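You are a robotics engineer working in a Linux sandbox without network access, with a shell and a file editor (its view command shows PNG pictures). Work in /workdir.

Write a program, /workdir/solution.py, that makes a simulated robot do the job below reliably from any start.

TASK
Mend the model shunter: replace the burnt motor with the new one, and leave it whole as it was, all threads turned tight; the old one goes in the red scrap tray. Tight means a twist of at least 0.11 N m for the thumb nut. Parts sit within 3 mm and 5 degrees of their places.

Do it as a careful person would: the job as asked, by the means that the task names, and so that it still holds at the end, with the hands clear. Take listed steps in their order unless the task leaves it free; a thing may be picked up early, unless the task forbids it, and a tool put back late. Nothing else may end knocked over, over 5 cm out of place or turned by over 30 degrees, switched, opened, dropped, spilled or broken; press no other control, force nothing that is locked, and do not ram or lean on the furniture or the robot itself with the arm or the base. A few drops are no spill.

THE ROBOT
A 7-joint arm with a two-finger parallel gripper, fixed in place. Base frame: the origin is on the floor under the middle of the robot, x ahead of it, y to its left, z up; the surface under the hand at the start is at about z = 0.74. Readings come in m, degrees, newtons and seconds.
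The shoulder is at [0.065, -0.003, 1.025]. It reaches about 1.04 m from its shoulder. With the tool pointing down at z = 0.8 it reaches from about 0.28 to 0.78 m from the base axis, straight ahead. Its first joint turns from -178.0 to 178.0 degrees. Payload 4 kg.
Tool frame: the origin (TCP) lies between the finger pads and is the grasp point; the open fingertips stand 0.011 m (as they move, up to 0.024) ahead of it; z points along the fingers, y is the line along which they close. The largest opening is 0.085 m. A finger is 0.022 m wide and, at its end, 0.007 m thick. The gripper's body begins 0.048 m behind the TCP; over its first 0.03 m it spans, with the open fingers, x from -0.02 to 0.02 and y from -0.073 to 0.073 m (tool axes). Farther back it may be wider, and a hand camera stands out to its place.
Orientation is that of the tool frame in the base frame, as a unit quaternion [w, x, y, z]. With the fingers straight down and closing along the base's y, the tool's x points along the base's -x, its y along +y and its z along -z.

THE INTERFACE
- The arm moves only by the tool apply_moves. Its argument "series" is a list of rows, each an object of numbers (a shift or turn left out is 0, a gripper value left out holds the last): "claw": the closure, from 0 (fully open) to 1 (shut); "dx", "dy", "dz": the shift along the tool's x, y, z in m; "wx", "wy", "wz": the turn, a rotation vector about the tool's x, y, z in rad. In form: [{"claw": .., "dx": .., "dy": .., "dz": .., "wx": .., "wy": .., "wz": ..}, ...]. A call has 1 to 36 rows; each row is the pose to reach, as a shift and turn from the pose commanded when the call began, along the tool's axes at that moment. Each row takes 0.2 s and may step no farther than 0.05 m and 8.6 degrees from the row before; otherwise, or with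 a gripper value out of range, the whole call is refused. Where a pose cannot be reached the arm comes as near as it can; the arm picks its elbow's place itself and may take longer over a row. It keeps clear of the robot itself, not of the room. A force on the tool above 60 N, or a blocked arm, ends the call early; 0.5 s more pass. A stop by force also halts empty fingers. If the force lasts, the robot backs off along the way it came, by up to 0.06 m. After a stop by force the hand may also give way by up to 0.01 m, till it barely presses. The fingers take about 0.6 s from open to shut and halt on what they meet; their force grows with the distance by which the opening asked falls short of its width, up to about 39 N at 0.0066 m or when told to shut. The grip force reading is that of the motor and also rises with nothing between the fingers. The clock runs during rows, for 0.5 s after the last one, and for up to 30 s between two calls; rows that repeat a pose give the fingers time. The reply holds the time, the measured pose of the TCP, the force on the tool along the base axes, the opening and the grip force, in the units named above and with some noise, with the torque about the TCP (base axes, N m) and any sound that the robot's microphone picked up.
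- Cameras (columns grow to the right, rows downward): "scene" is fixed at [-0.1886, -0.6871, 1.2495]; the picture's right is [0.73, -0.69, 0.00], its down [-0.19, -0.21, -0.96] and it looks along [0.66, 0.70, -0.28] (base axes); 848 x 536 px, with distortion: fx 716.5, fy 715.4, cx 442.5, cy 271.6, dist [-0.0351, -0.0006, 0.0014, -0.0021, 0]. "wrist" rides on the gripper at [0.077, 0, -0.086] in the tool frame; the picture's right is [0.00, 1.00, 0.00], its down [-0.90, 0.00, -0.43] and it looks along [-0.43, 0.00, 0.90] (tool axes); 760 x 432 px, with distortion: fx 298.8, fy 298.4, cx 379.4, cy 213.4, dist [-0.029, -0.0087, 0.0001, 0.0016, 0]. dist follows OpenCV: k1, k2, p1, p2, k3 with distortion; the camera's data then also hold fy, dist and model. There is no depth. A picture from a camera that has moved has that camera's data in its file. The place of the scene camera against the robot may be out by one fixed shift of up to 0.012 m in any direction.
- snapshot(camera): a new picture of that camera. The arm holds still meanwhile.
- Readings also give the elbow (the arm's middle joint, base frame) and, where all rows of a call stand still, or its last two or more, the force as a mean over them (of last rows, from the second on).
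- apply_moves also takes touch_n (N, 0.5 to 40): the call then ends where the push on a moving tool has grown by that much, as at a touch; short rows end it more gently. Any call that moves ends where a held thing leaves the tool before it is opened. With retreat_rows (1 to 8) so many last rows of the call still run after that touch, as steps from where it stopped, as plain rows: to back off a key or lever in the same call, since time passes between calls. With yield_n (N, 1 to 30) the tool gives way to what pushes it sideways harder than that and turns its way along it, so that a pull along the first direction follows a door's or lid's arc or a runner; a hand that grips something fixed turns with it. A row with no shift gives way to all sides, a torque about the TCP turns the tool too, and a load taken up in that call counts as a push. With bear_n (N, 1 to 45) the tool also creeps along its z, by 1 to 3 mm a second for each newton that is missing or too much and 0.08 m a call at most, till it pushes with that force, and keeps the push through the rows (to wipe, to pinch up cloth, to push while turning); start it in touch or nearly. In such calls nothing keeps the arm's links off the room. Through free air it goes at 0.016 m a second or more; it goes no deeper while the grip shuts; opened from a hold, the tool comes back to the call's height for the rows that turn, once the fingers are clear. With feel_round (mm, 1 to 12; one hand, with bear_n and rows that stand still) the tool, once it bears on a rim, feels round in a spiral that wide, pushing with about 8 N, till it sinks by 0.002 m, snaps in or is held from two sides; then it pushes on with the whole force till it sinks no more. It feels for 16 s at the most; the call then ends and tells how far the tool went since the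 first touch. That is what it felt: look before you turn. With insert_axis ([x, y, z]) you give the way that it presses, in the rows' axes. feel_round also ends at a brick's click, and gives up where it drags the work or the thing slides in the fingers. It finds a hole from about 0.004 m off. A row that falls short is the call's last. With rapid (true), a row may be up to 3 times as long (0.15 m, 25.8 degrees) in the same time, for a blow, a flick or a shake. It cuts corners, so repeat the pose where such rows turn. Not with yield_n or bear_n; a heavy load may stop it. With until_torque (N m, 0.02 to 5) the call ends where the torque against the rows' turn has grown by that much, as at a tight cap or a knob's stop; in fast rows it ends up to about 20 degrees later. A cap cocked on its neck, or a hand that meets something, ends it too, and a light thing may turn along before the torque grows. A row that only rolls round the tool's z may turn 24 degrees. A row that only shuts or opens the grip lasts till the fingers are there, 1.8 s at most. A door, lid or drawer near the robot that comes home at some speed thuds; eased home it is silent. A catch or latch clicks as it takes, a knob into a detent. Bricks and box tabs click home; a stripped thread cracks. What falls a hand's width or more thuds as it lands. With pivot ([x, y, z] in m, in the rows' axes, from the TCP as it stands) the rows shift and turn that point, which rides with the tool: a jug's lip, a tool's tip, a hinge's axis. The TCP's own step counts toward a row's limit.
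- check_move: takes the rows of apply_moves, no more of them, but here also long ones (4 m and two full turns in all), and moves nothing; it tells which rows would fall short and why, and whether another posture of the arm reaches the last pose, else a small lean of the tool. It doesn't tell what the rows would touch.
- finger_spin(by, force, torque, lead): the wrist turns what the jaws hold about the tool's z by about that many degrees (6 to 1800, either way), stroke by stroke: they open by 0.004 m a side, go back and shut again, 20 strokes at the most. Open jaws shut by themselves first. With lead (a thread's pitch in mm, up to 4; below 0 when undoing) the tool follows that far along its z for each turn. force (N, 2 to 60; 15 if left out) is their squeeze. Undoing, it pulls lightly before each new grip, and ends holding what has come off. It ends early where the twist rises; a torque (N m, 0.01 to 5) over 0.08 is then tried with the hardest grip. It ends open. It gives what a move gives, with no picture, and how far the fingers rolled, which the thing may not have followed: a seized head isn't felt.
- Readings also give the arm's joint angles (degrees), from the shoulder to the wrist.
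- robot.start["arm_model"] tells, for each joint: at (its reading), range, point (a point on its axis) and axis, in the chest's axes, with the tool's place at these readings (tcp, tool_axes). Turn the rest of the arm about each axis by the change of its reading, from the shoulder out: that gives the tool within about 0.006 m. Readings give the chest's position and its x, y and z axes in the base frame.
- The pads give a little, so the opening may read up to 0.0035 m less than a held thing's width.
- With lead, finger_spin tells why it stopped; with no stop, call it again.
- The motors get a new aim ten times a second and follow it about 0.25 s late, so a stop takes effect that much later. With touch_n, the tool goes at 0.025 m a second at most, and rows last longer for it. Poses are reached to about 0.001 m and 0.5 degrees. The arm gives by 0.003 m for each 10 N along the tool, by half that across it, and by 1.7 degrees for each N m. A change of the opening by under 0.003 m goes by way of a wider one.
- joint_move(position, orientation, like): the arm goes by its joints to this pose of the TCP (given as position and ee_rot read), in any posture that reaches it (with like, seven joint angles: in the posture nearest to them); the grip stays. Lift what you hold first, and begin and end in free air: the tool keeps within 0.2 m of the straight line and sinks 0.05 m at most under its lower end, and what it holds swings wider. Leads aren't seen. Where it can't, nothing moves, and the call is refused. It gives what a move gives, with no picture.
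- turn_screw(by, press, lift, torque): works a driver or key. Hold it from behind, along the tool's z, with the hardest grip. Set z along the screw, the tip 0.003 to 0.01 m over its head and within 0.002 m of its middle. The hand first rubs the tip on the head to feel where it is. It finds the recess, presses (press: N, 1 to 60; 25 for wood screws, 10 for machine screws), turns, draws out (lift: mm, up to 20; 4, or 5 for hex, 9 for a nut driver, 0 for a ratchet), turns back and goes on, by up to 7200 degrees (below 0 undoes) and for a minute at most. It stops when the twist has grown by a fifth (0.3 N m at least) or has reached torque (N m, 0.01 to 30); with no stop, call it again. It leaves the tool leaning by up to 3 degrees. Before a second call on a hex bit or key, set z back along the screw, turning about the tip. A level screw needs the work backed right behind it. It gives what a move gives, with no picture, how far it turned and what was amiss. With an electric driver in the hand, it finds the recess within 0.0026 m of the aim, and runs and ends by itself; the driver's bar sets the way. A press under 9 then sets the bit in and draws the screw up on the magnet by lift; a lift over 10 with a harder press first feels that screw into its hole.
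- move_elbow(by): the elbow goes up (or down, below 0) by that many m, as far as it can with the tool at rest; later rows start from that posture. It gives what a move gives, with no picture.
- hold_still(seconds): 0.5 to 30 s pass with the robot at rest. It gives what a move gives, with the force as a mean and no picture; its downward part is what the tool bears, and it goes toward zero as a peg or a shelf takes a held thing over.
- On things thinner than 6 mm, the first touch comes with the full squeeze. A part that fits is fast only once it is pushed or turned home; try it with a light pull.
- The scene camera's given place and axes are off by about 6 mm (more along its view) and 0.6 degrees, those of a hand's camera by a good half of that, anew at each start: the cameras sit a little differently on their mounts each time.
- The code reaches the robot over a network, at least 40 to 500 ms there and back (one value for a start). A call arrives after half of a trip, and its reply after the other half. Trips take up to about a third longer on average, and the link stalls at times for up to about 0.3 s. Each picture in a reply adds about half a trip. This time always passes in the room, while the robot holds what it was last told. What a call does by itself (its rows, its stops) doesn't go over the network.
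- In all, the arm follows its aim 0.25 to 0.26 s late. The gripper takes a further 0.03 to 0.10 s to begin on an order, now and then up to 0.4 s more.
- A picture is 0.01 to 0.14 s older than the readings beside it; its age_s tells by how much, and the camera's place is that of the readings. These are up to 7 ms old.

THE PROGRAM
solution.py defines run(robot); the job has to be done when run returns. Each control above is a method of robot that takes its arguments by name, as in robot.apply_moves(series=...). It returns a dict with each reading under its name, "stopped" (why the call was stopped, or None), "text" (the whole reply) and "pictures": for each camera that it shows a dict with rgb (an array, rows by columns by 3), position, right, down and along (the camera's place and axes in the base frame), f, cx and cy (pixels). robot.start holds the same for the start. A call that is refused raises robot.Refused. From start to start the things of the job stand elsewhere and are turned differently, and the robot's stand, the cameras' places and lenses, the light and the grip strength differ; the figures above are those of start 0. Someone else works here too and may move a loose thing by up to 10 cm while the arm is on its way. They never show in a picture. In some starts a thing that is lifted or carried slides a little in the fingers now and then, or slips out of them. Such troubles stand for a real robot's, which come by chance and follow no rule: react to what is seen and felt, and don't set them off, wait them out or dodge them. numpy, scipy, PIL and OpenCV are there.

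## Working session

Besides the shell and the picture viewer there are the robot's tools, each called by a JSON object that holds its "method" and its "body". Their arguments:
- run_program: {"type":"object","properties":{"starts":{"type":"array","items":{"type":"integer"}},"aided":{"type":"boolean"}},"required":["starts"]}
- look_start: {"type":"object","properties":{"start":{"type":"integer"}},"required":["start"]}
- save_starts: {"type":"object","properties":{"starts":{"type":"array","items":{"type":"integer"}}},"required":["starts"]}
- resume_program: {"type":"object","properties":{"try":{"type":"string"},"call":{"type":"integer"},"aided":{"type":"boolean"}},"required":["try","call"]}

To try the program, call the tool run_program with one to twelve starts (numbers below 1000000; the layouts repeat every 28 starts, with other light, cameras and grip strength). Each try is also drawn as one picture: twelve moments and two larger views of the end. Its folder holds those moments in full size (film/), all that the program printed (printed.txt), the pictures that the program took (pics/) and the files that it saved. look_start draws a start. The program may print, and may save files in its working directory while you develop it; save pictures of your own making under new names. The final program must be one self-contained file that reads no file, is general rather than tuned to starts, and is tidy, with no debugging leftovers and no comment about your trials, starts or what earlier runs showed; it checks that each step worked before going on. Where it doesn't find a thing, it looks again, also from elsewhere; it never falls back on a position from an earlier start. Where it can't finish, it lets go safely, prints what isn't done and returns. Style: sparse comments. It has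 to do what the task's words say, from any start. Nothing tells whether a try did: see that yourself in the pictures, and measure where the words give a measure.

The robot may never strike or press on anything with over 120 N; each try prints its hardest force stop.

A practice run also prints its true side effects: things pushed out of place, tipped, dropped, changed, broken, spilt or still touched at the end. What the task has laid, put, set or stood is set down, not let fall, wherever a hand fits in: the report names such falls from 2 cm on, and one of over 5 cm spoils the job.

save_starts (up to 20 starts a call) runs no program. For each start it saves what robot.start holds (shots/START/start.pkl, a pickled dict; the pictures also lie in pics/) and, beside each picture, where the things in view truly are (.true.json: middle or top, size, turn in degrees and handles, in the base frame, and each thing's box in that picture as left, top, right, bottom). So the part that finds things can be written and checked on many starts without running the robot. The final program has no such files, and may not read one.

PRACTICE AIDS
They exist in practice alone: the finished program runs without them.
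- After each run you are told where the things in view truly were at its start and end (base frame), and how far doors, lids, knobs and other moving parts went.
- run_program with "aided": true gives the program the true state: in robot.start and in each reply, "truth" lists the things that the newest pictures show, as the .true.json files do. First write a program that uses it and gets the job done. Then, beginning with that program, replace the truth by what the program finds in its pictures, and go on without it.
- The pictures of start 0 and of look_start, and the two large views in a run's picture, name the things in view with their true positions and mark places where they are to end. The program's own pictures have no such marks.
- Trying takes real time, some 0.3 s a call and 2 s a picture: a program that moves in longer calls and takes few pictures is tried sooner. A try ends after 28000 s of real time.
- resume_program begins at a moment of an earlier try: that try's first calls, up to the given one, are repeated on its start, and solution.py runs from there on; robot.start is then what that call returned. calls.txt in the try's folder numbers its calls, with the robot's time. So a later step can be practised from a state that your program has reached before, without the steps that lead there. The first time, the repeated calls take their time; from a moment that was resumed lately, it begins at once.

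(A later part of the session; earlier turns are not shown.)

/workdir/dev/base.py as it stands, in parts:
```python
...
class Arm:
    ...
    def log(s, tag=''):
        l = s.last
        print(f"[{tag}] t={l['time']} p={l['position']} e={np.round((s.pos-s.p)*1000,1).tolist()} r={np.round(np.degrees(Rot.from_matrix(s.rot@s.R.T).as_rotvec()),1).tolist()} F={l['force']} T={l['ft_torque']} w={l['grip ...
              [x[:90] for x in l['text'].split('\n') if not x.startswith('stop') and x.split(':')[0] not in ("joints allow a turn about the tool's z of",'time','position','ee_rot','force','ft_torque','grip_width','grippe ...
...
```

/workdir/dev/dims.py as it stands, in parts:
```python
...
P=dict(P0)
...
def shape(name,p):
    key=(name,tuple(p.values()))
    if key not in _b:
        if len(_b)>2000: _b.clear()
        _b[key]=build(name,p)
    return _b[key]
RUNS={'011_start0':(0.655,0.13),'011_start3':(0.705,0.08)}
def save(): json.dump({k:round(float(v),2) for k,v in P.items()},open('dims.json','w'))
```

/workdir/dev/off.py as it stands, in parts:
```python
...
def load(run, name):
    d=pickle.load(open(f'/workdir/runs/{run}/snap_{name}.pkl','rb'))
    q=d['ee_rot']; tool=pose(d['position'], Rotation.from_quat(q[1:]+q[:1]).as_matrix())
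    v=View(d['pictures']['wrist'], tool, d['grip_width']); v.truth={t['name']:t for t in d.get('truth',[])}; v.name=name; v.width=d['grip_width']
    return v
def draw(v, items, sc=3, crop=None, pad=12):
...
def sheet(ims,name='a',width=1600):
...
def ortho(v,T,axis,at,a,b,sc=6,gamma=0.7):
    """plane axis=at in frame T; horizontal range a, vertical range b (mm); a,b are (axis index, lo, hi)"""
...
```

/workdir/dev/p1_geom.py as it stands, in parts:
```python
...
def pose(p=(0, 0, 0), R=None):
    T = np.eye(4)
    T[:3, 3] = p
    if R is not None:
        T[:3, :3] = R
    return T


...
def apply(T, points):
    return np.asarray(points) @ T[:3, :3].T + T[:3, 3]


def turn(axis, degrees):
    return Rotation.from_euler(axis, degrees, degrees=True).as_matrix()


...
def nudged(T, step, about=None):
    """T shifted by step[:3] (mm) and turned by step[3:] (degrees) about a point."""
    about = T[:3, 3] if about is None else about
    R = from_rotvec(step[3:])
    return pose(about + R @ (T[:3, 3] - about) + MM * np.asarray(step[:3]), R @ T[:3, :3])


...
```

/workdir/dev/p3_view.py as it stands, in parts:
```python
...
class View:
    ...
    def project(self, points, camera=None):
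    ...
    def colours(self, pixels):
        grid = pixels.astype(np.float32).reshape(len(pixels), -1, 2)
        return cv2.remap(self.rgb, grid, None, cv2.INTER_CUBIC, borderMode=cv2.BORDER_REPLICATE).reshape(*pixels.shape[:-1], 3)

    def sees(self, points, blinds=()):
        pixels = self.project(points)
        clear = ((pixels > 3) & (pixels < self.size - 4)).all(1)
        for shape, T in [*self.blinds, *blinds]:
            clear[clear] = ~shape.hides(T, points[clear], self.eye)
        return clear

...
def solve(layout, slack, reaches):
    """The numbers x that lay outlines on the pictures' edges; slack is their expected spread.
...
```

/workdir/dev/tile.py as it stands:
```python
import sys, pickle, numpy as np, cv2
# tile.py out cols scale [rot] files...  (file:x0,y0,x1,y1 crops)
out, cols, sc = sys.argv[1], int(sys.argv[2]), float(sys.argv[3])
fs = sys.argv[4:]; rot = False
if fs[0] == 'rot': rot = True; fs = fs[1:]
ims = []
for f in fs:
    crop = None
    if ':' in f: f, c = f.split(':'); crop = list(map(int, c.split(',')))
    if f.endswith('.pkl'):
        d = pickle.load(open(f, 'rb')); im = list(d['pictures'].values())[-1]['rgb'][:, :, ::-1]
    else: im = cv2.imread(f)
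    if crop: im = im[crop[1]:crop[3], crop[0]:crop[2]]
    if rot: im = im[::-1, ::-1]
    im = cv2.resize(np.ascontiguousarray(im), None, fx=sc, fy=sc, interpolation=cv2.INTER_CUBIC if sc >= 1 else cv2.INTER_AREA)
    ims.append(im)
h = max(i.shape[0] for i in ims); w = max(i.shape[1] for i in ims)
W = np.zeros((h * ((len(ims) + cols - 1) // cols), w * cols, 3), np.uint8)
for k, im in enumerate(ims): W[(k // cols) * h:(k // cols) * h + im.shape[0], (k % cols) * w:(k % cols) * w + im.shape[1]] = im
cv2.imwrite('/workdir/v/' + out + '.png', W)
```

View /workdir/v/a.png

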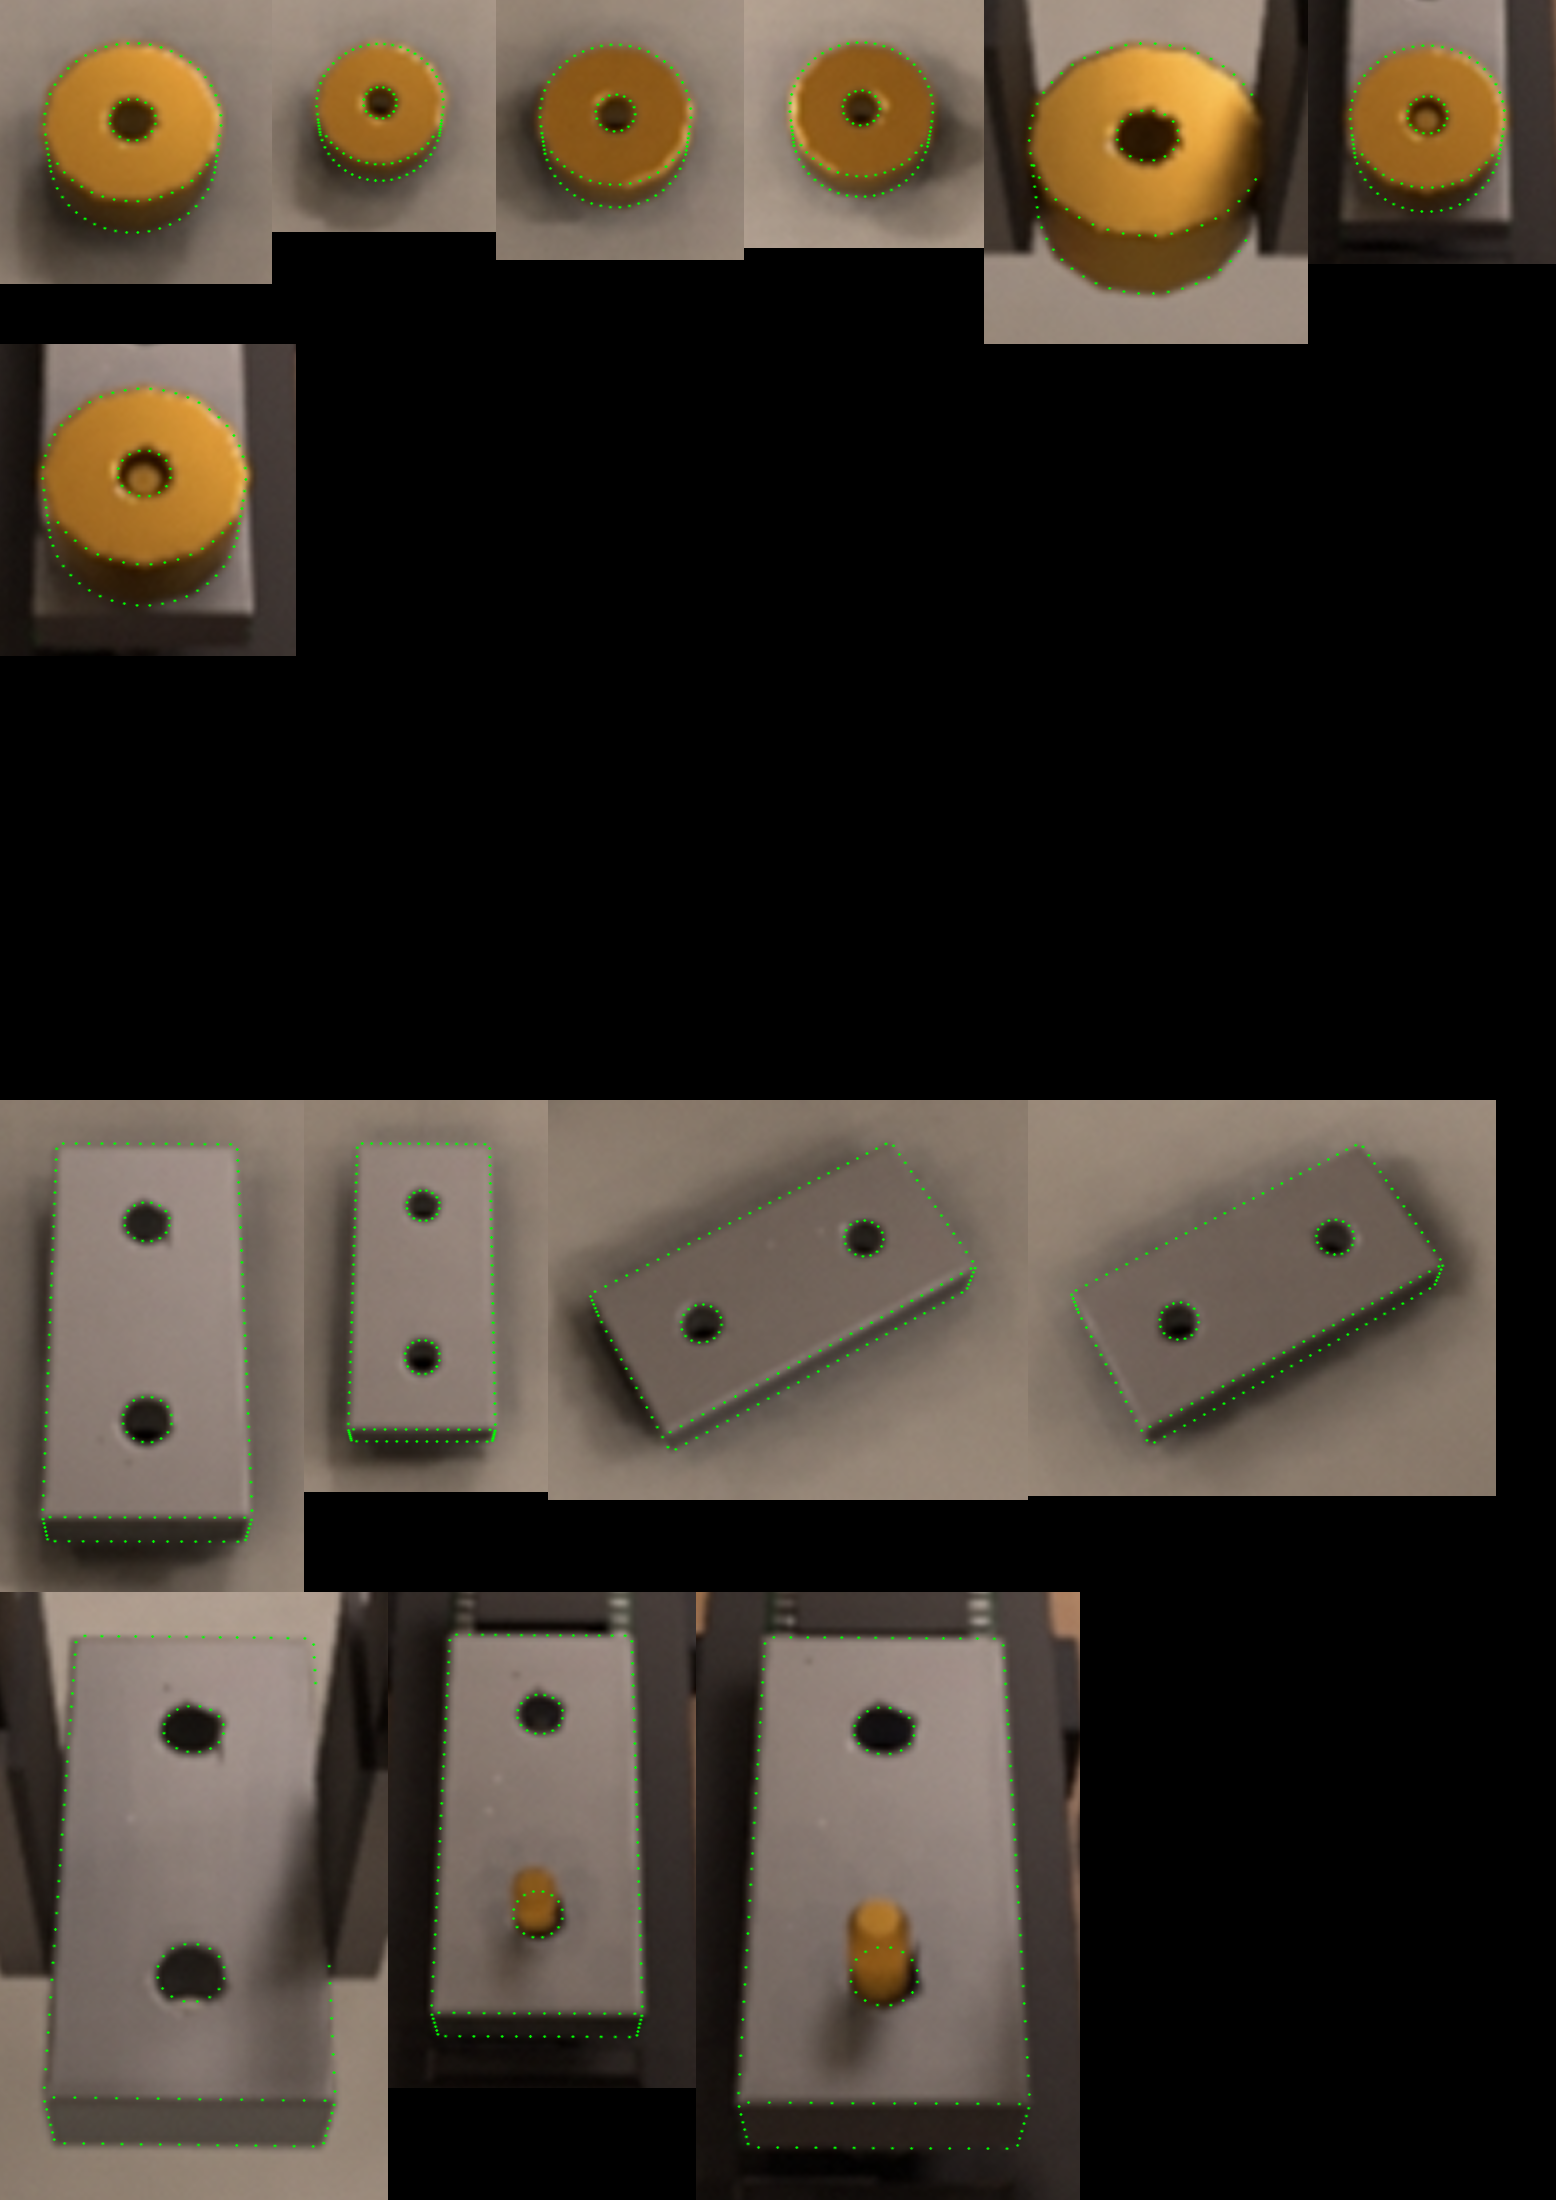

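View /workdir/v/b.png

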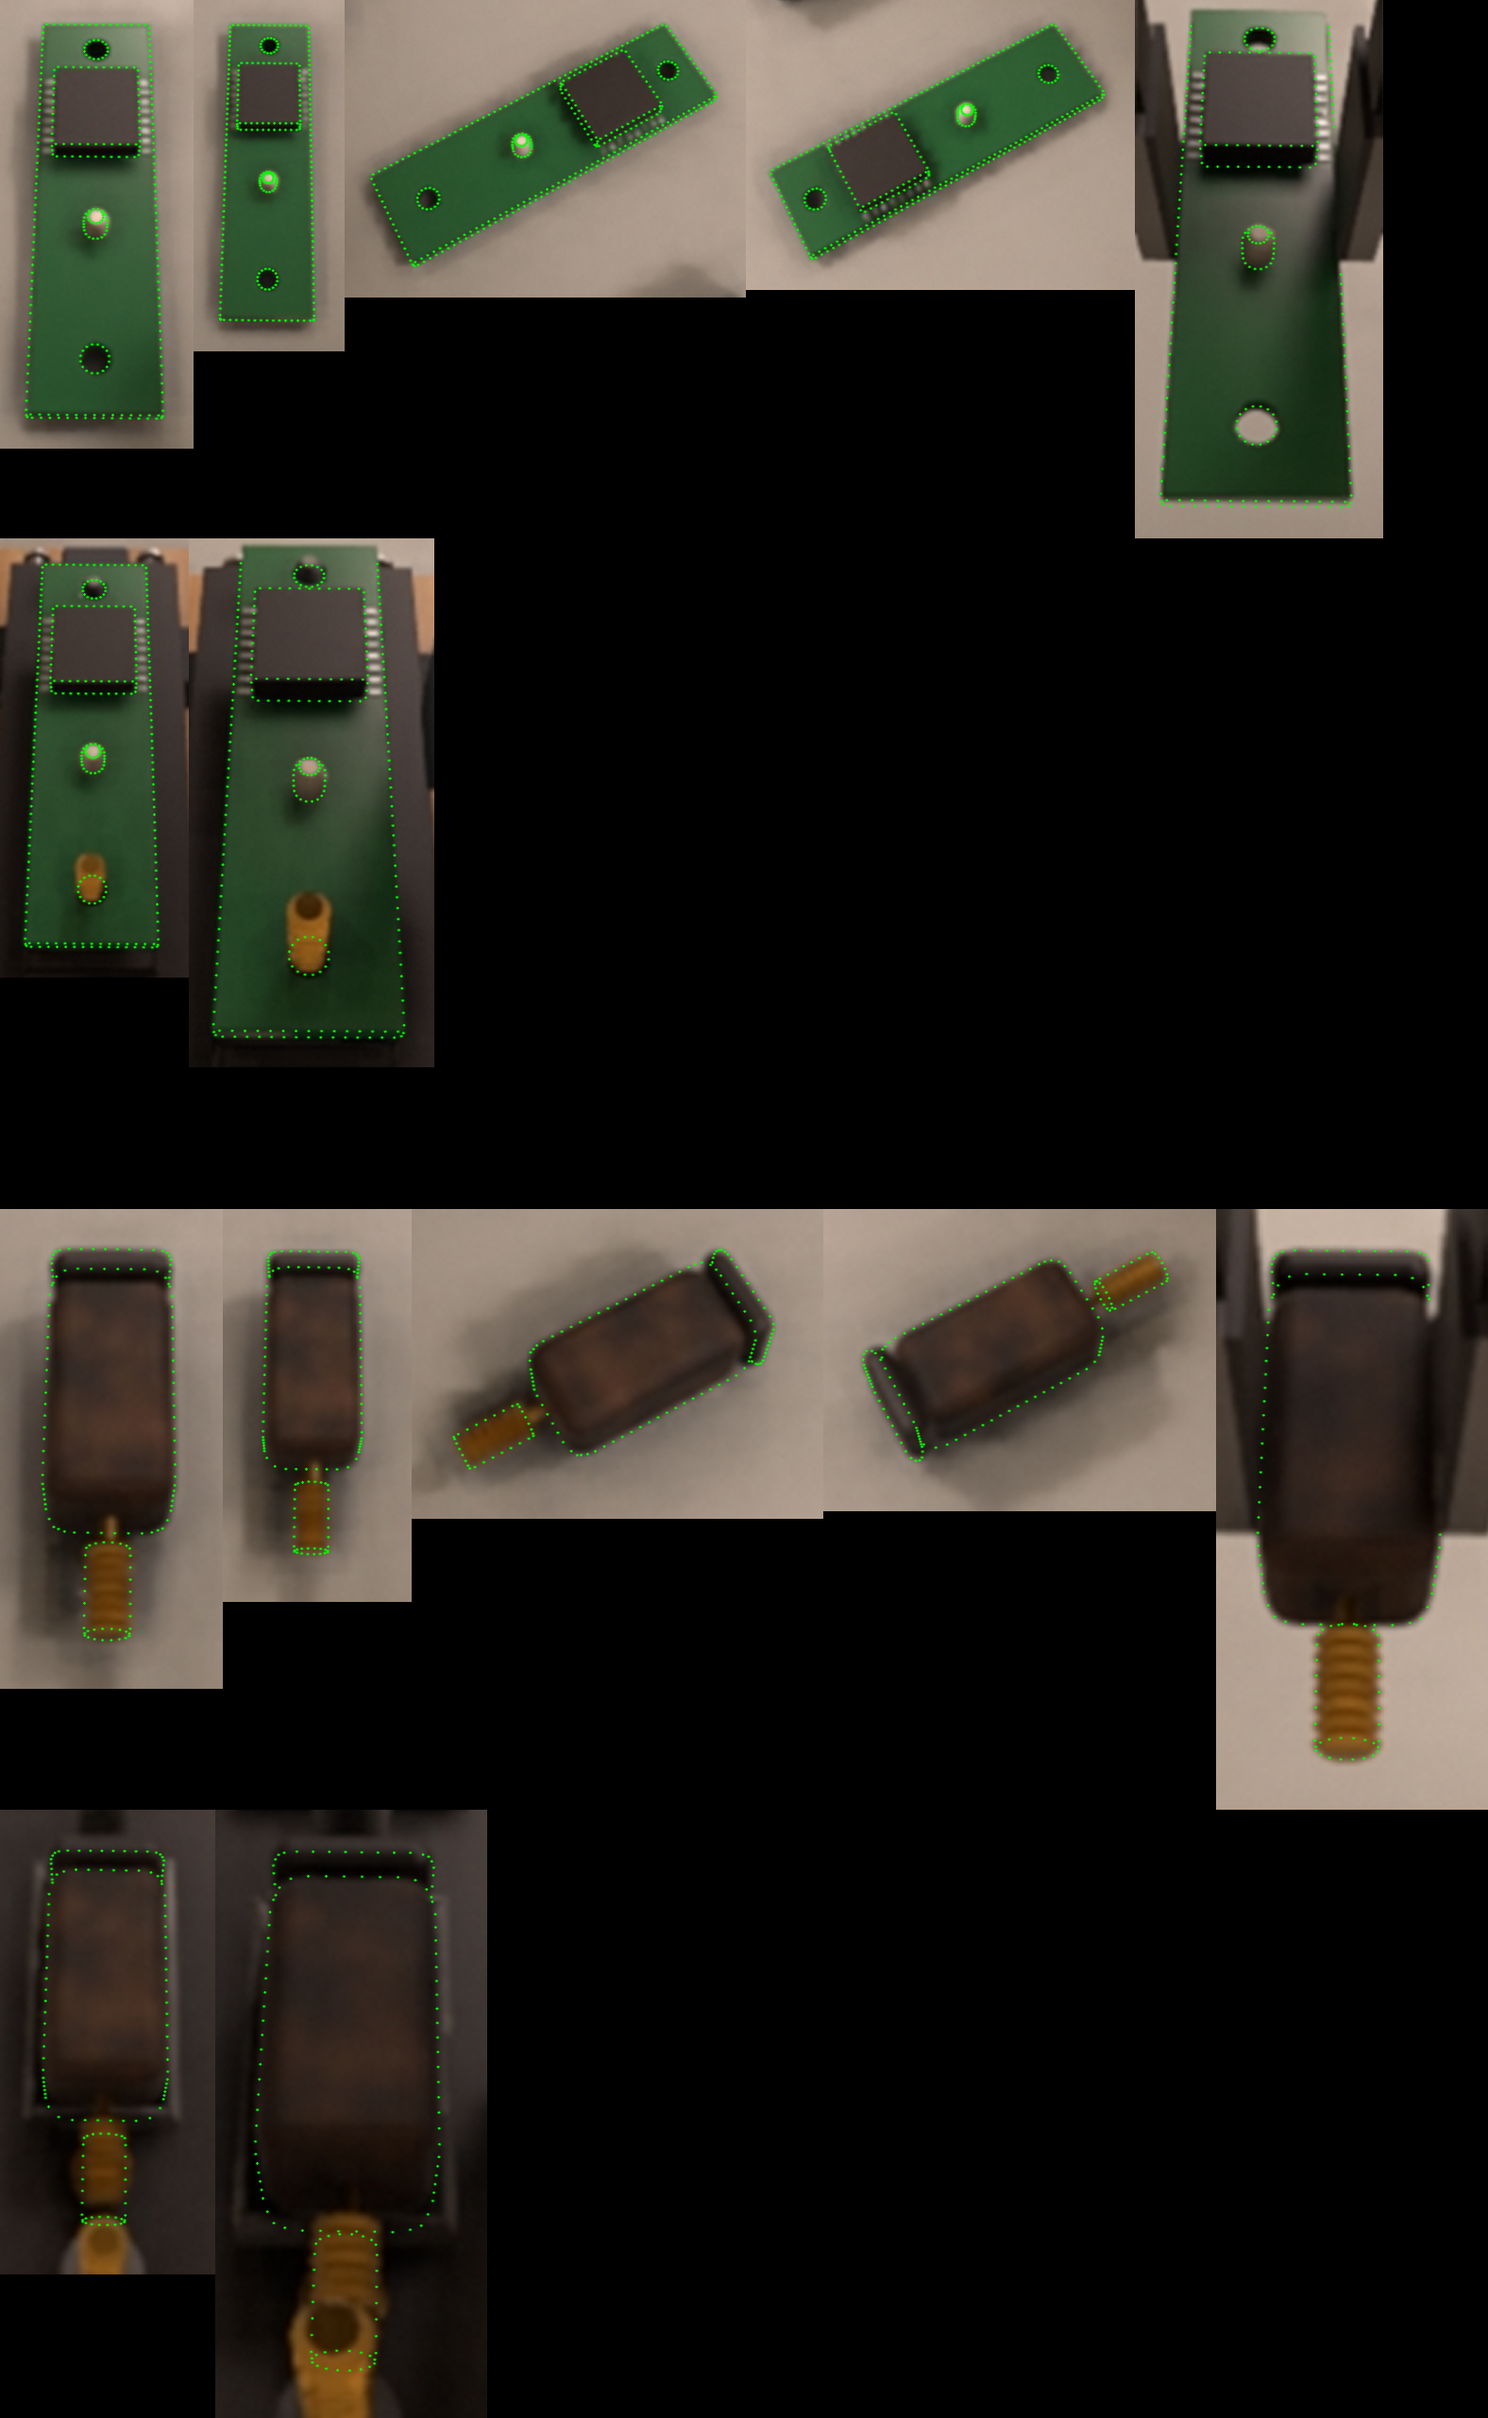

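```bash
cd /workdir/dev; python3 -c "
import cv2,numpy as np
a=cv2.imread('../v/bonnet.png');b=cv2.imread('../v/cab.png');print(a.shape,b.shape)
w=max(a.shape[1],b.shape[1]);o=np.zeros((a.shape[0]+b.shape[0],w,3),np.uint8);o[:a.shape[0],:a.shape[1]]=a;o[a.shape[0]:,:b.shape[1]]=b
cv2.imwrite('../v/a.png',cv2.resize(o,None,fx=.62,fy=.62,interpolation=cv2.INTER_AREA))"
```

```text
(1300, 1460, 3) (887, 1410, 3)
```

View /workdir/v/a.png

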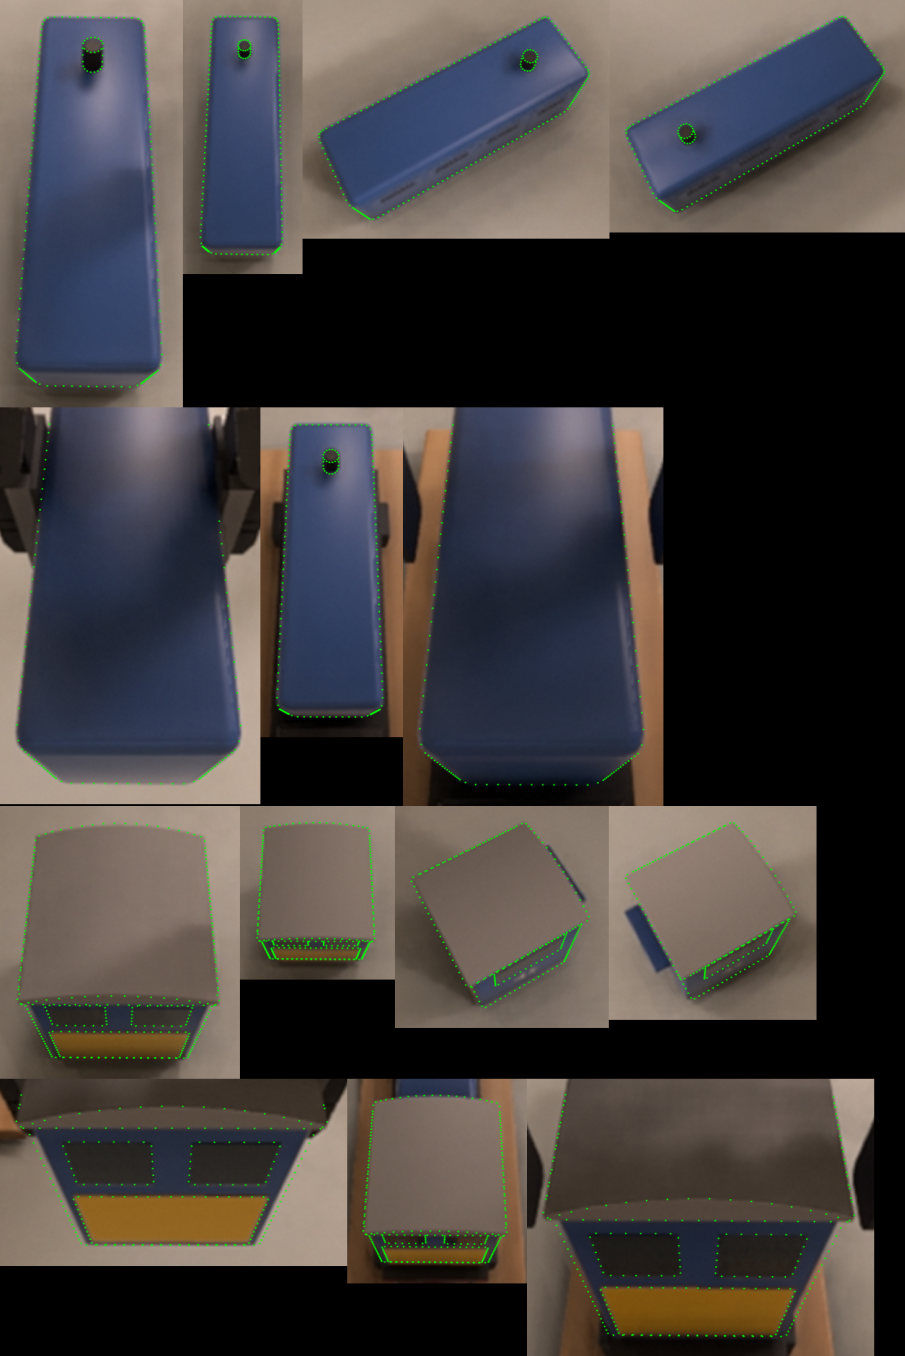

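```bash
cd /workdir/dev; ls ../shots/0 ../shots/0/pics; python3 tile.py a 7 0.29 rot $(for i in $(seq 0 27); do echo ../shots/$i/pics/*wrist.png; done)
```

```text
../shots/0:
pics
start.pkl

../shots/0/pics:
000_scene.json
000_scene.png
000_scene.true.json
000_wrist.json
000_wrist.png
000_wrist.true.json
```

View /workdir/v/a.png

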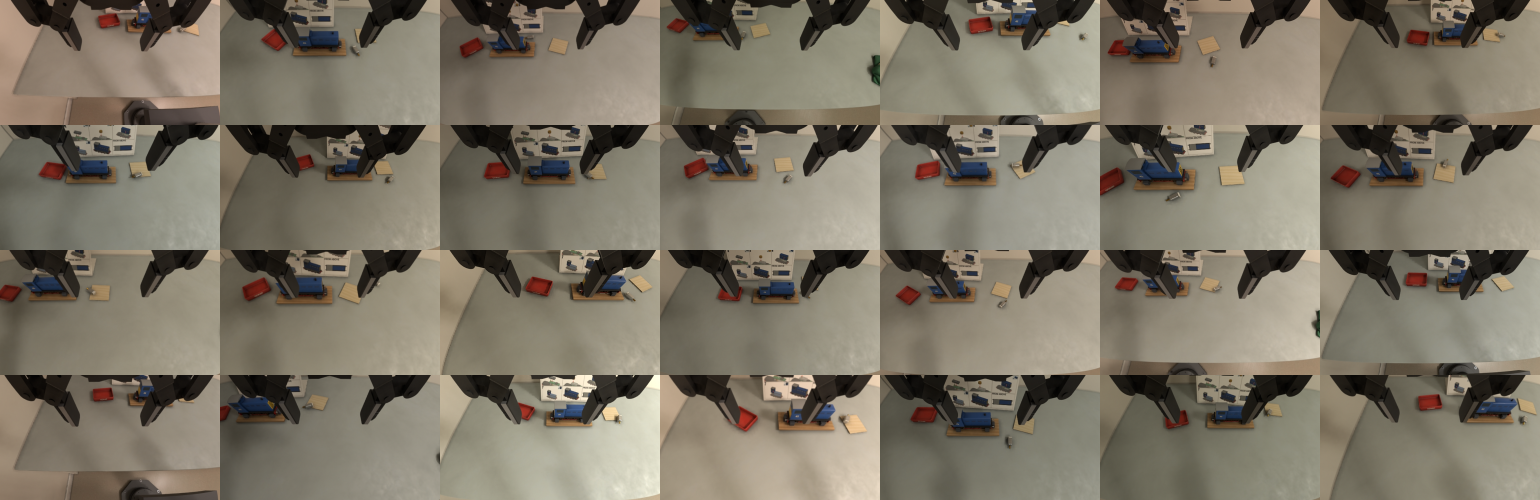

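```bash
cd /workdir/dev; cat > f5.py <<'E'
exec(open('dims.py').read())
st=pickle.load(open('st.pkl','rb')); runs=list(RUNS)
ims=[]
for r,run in enumerate(runs):
    v=load(run,'mot1'); v.camera=v.stated@st['M'][r]; t=v.truth['new motor']; print(t)
    T=pose(t['centre'],turn('z',t['yaw']-90))
    ims.append(ortho(v,T,2,5,(0,-25,25),(1,-42,42),4.5))
    for n in ('cab_T1','cab_S0'):
        v=load(run,n); v.camera=v.stated@st['M'][r]
        if 'scrap tray' not in v.truth: continue
        t=v.truth['scrap tray']; T=pose([*t['centre'][:2],0.74],turn('z',t['yaw']-90))
        ims.append(ortho(v,T,2,25,(0,-62,62),(1,-76,76),2.5))
sheet(ims,'a',1800)
for s in range(28):
    tr={}
    for c in ('scene','wrist'):
        j=json.load(open(f'../shots/{s}/pics/000_{c}.true.json')); j=j if isinstance(j,list) else j.get('things',j)
        tr.update({t['name']:t for t in j})
    try:
        c=np.array(tr['service cradle']['centre']); m=tr['new motor']; l=tr['shunter leaflet']; a=np.radians(l['yaw'])
        R=turn('z',l['yaw']+90); d=R.T@(np.array(m['centre'])-l['centre'])
        print(s,'motor-cradle',np.round((np.array(m['centre'])-c)[:2]*1000),m['yaw'],'to leaflet front',round((-d[0]-0.0965)*1000),'along',round(d[1]*1000),'| tray',np.round((np.array(tr['scrap tray']['centre'])-c)[:2]*1000), 'leaf',np.round((np.array(l['centre'])-c)[:2]*1000),l['yaw'])
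    except KeyError as e: print(s,e)
E
python3 f5.py
```

```text
{'name': 'new motor', 'centre': [0.631, -0.103, 0.756], 'size': [0.062, 0.02, 0.02], 'yaw': 124.0, 'tilt': 14, 'foot_top_z': [0.74, 0.772]}
{'name': 'new motor', 'centre': [0.68, -0.102, 0.75], 'size': [0.062, 0.02, 0.02], 'yaw': -10.0, 'tilt': 0, 'foot_top_z': [0.74, 0.76]}
0 'service cradle'
1 'shunter leaflet'
2 'service cradle'
3 'service cradle'
4 'service cradle'
5 'service cradle'
6 'service cradle'
7 'shunter leaflet'
8 'service cradle'
9 'shunter leaflet'
10 'service cradle'
11 'shunter leaflet'
12 'shunter leaflet'
13 'shunter leaflet'
14 'service cradle'
15 'shunter leaflet'
16 'service cradle'
17 'shunter leaflet'
18 'service cradle'
19 'service cradle'
20 'service cradle'
21 'service cradle'
22 'service cradle'
23 'service cradle'
24 'shunter leaflet'
25 'shunter leaflet'
26 'shunter leaflet'
27 'service cradle'
```

View /workdir/v/a.png

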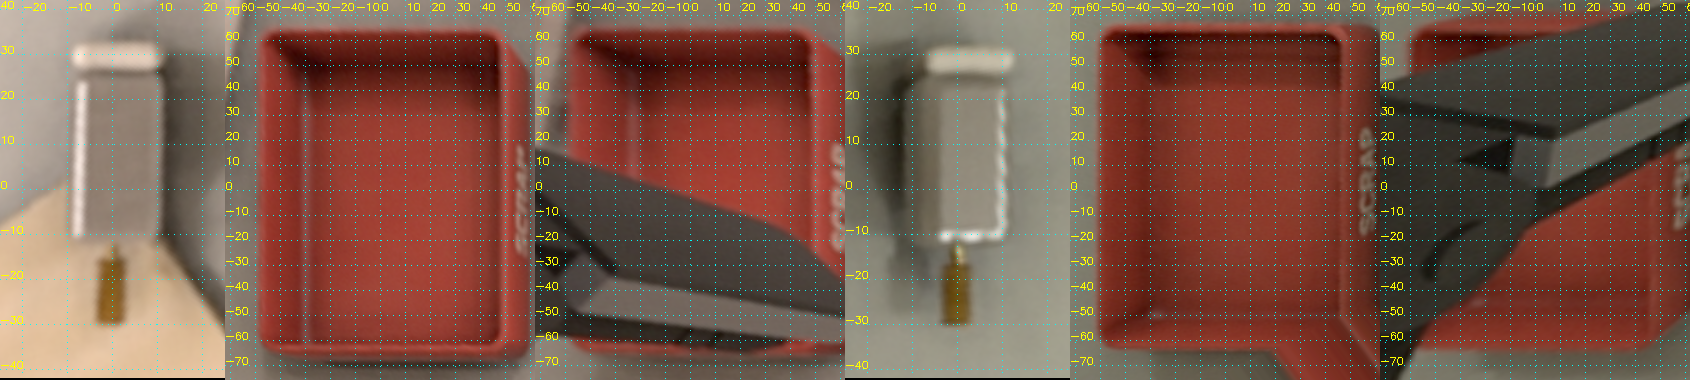

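```bash
cd /workdir/dev; cat > f6.py <<'E'
exec(open('dims.py').read())
for s in range(28):
    tr={}
    for c in ('scene','wrist'):
        j=json.load(open(f'../shots/{s}/pics/000_{c}.true.json')); j=j if isinstance(j,list) else j.get('things',j)
        tr.update({t['name']:t for t in j})
    c=np.array(tr['shunter cab']['centre'])-[0,.061,0]; m=tr.get('new motor'); l=tr.get('shunter leaflet'); t=tr.get('scrap tray')
    o=f"{s} {c[:2]}"
    if m: o+=f" m{np.round((np.array(m['centre'])-c)[:2]*1000).astype(int)} {m['yaw']:.0f} t{m['tilt']} z{m['foot_top_z']}"
    if m and l: R=turn('z',l['yaw']+90); d=R.T@(np.array(m['centre'])-l['centre']); o+=f" front {round((-d[0]-0.0965)*1000)} along {round(d[1]*1000)}"
    if l: o+=f" leaf{np.round((np.array(l['centre'])-c)[:2]*1000).astype(int)} {l['yaw']:.0f}"
    print(o)
st=pickle.load(open('st.pkl','rb')); runs=list(RUNS)
P.update(kx=27,ky0=37,ky1=92,kz=120,rx=28,ry0=35,ry1=95,rt=126.5,yz0=55,yz1=87.5,wz0=93,wz1=111.5,swz1=112)
keys='kx ky0 ky1 kz rx ry0 ry1 rt yx yz0 yz1 wx0 wx1 wz0 wz1 sw0 sw1 swz0 swz1'.split()
G=[]
for r,run in enumerate(runs):
    vs=[load(run,f'cab_{s}') for s in ('T0','T1','S0','S1')]; c=vs[0].truth['shunter cab']['centre']
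    G.append(dict(r=r,vs=vs,T=pose([c[0],c[1]-.061,0.74-.052]),slack=[3,3,0,0,0,2],other=[]))
    v=load(run,'cab_air'); c=v.truth['shunter cab']['centre']
    G.append(dict(r=r,vs=[v],T=pose([c[0],c[1]-.061,v.tool[2,3]-0.1]),slack=[2,2,.3,.3,.3,1],other=[]))
    G.append(dict(r=r,vs=[load(run,n) for n in ['cab_0','cab_1']+[f'c{i}' for i in range(7)]],T=st['T'][2*r][1],slack=[0,0,0,0,0,0],other=['bonnet']))
def unpack(x):
    T=[nudged(g['T'],x[6*i:6*i+6],apply(g['T'],vec(0,.065,.052))) for i,g in enumerate(G)]
    p=dict(P); p.update({k:P[k]+d for k,d in zip(keys,x[6*len(G):])}); return T,p
def layout(x):
    T,p=unpack(x); s=shape('cab',p)
    return [(v,v.stated@st['M'][g['r']],s,t,[(shape(o,P),t) for o in g['other']]) for g,t in zip(G,T) for v in g['vs']]
for ds,reach in ((0,[8,5,3]),(1,[3,2,2,2])):
    x=solve(layout,sum([g['slack'] for g in G],[])+[ds*1]*len(keys),reach)
    T,p=unpack(x); P.update(p)
    for g,t in zip(G,T): g['T']=t
print({k:round(float(P[k]),1) for k in keys}); save()
layout(np.zeros(len(x)))
sheet([draw(v,[(shape('cab',P),g['T'])],2) for g,ids in zip(G[:3],([0,2],[0],[1,3,5])) for v in [g['vs'][i] for i in ids]],'a',1500)
E
python3 f6.py
```

```text
0 [0.66 0.13] m[ -24 -233] 124 t14 z[0.74, 0.772]
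1 [0.66 0.18] m[ -29 -196] 22 t0 z[0.74, 0.76]
2 [0.66 0.03] m[ 97 -95] -80 t0 z[0.74, 0.76]
3 [0.7  0.08] m[ -25 -182] -10 t0 z[0.74, 0.76]
4 [0.66 0.13] m[ -62 -348] -49 t0 z[0.74, 0.76]
5 [0.66 0.18] m[ -54 -331] -14 t0 z[0.74, 0.76]
6 [0.7  0.08] m[  29 -331] 87 t13 z[0.736, 0.769]
7 [0.7  0.08] m[ -12 -258] -68 t0 z[0.746, 0.766]
8 [ 0.7  -0.12] m[ -55 -251] -46 t0 z[0.74, 0.76]
9 [0.66 0.08] m[  -7 -224] 41 t0 z[0.746, 0.766]
10 [0.66 0.03] m[ -54 -322] -42 t0 z[0.74, 0.76]
11 [0.66 0.13] m[  74 -267] 91 t0 z[0.746, 0.766]
12 [0.66 0.03] m[-94 -53] -62 t0 z[0.74, 0.76]
13 [0.66 0.18] m[  91 -268] 155 t0 z[0.746, 0.766]
14 [0.7  0.03] m[   2 -218] -128 t0 z[0.746, 0.766]
15 [0.66 0.03] m[  95 -389] -149 t0 z[0.74, 0.76]
16 [0.7  0.03] m[ -36 -187] 33 t0 z[0.74, 0.76]
17 [0.7  0.08] m[   5 -195] 40 t0 z[0.74, 0.76]
18 [0.7  0.08] m[ -70 -320] 138 t0 z[0.74, 0.76]
19 [0.7  0.03] m[   0 -342] 123 t15 z[0.737, 0.77]
20 [0.66 0.13] m[  91 -138] 66 t0 z[0.74, 0.76]
21 [0.7  0.08] m[  54 -215] 56 t15 z[0.74, 0.775]
22 [0.7  0.08] m[  49 -257] -71 t0 z[0.746, 0.766]
23 [0.7  0.13] m[ -10 -323] -19 t0 z[0.746, 0.766]
24 [0.66 0.13] m[  15 -231] 143 t0 z[0.746, 0.766]
25 [0.66 0.08] m[ -96 -191] -6 t0 z[0.74, 0.76]
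26 [ 0.7  -0.02] m[  56 -260] -32 t0 z[0.746, 0.766]
27 [ 0.7  -0.02] m[ -40 -213] -36 t0 z[0.74, 0.76]
{'kx': 27.0, 'ky0': 36.8, 'ky1': 91.8, 'kz': 120.4, 'rx': 28.2, 'ry0': 34.4, 'ry1': 94.7, 'rt': 127.0, 'yx': 24.5, 'yz0': 54.1, 'yz1': 87.0, 'wx0': 4.1, 'wx1': 22.2, 'wz0': 93.5, 'wz1': 111.5, 'sw0': 46.8, 'sw1': 82.8, 'swz0': 92.0, 'swz1': 112.1}
```

View /workdir/v/a.png

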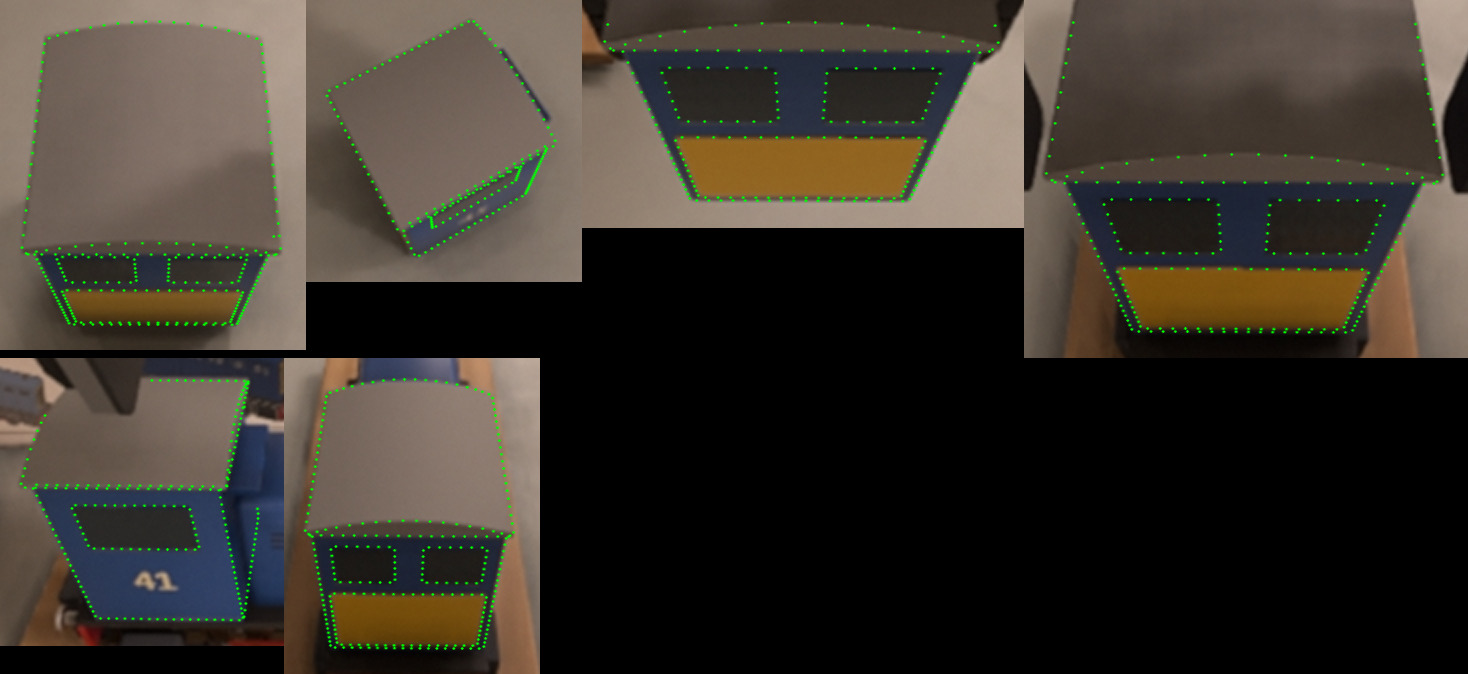

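```bash
cd /workdir/dev; cat > f7.py <<'E'
exec(open('dims.py').read())
st=pickle.load(open('st.pkl','rb')); runs=list(RUNS)
def samp(v,P):
    px=v.project(np.array(P,float)); c=v.colours(px[:,None])[:,0]; w=np.median(v.rgb[:200:4,::4].reshape(-1,3),0)
    c=(c.clip(0)+3)/(w+3); return np.c_[np.log(c[:,0]/c[:,1]),np.log(c[:,2]/c[:,1]),c.mean(1)]
out={}
for r,run in enumerate(runs):
    def S(label,names,tn,pts):
        for n in names:
            v=load(run,n); v.camera=v.stated@st['M'][r]
            if tn not in v.truth: continue
            t=v.truth[tn]; T=pose([*t['centre'][:2],t['foot_top_z'][0]],turn('z',t['yaw']+90)); P=apply(T,np.array(pts)*MM)
            P=P[v.sees(P)]
            if len(P): out.setdefault(label,[]).append(samp(v,P))
    S('blue',['c0','c2','c4','bon_T1','bon_S0','bon_air','ov0'],'long bonnet',[(x,y,54) for x in(-10,0,10) for y in(-55,-20,0,30)])
    S('chimney',['c2','bon_T1','bon_S0'],'long bonnet',[(0,-39,62)])
    S('roof',['c0','c2','cab_T1','cab_S0','ov0'],'shunter cab',[(x,y,73) for x in(-10,0,10) for y in(-10,10)])
    S('yellow',['c3','cab_T0','cab_T1','cab_air'],'shunter cab',[(x,31,20) for x in(-10,0,10)])
    S('nut',['in0','nut_T0','nut_T1','nut_S0','nut_S1','nut_air','bare0'],'thumb nut',[(8,0,12),(-8,0,12),(0,8,12),(0,-8,12)])
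    S('nuthole',['nut_T0','nut_T1','nut_S0','bare0'],'thumb nut',[(0,0,12)])
    S('weight',['wei_0','wei_T0','wei_T1','wei_S0','wei_S1','wei_air'],'ballast weight',[(8,0,11),(-8,0,11),(8,25,11)])
    S('weighthole',['wei_T0','wei_T1','wei_S0','wei_S1','bare0'],'ballast weight',[(0,16,11),(0,-16,11)])
    S('green',['cir_0','cir_T0','cir_T1','cir_S0','cir_S1','cir_air'],'circuit board',[(8,0,5),(-8,20,5),(8,45,5)])
    S('chip',['cir_0','cir_T0','cir_T1','cir_S0','cir_S1','cir_air'],'circuit board',[(0,-23,12)])
    S('burnt',['bur_0','bur_T0','bur_T1','bur_S0','bur_S1','bur_air'],'burnt motor',[(0,-20,20),(0,-5,20),(0,5,20)])
    S('worm',['bur_T0','bur_T1','bur_S0','bur_S1','bur_air'],'burnt motor',[(0,22,12),(0,27,12)])
    S('newworm',['mot0','mot1','ov0','c2'],'new motor',[(0,24,12+8*(r==0))])
    S('newcap',['mot0','mot1','ov0','c2'],'new motor',[(0,-29-2*(r==0),18)])
    S('newbody',['mot0','mot1','ov0','c2'],'new motor',[(0,-10,20)])
    S('wood',['c0','c2','c4','bare0','ov0'],'service cradle',[(x,y,15) for x in(-48,48) for y in(-125,0,125)])
    S('spares',['mot0','mot1','ov0'],'spares board',[(x,y,6) for x in(-20,20) for y in(-20,20)])
    S('red',['cab_T1','cab_S0','ov0'],'scrap tray',[(x,y,4) for x in(-20,20) for y in(-20,20)])
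    S('deck',['bare0','bare1','bare4'],'shunter chassis',[(x,y,34) for x in(-20,20) for y in(-40,0,20)])
    S('table',['wei_T0','wei_T1','wei_S0','wei_S1'],'ballast weight',[(x,y,0) for x in(-30,30) for y in(-40,0,40)])
for k,v in out.items(): v=np.vstack(v); print(f'{k:10s}',len(v),*[np.percentile(v[:,i],[10,50,90]) for i in range(3)])
E
python3 f7.py
```

```text
blue       155 [-0.41 -0.34 -0.17] [0.37 0.52 0.55] [0.51 0.64 0.89]
chimney    6 [-0.    0.01  0.05] [-0.    0.05  0.06] [0.3  0.43 0.51]
roof       60 [-0.03  0.02  0.03] [-0.    0.01  0.03] [0.71 0.85 0.99]
yellow     24 [0.16 0.23 0.27] [-1.6  -0.93 -0.59] [0.51 0.6  0.7 ]
nut        56 [0.23 0.28 0.34] [-1.2  -0.98 -0.86] [0.55 0.87 1.43]
nuthole    8 [0.22 0.28 0.5 ] [-1.74 -0.94 -0.74] [0.18 0.28 0.36]
weight     36 [-0.03 -0.01  0.01] [0.01 0.04 0.06] [0.79 1.01 1.19]
weighthole 20 [-0.08 -0.02  0.06] [-0.15 -0.03  0.03] [0.11 0.26 0.31]
green      36 [-0.84 -0.75 -0.56] [-0.53 -0.46 -0.34] [0.4  0.48 0.58]
chip       12 [0.01 0.03 0.06] [0.   0.03 0.05] [0.35 0.53 0.63]
burnt      36 [0.08 0.16 0.21] [-0.13 -0.05 -0.01] [0.32 0.4  0.44]
worm       20 [0.33 0.37 0.44] [-1.72 -1.34 -1.02] [0.39 0.48 0.55]
newworm    7 [0.3  0.39 0.43] [-1.58 -1.29 -0.97] [0.32 0.39 0.52]
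newcap     8 [0.02 0.04 0.05] [-0.04 -0.02  0.01] [0.91 1.15 1.46]
newbody    7 [0.02 0.06 0.07] [-0.06 -0.05 -0.  ] [0.63 0.82 1.04]
wood       55 [-0.37  0.21  0.27] [-0.35 -0.26  0.53] [0.53 0.76 1.15]
spares     20 [0.11 0.11 0.12] [-0.16 -0.15 -0.14] [1.14 1.17 1.22]
red        10 [1.01 1.08 1.17] [-0.21 -0.16 -0.15] [0.53 0.55 0.57]
deck       36 [-0.04  0.03  0.07] [-0.02  0.03  0.05] [0.35 0.44 0.58]
table      48 [-0.05 -0.02 -0.  ] [-0.01  0.    0.03] [1.01 1.11 1.25]
```

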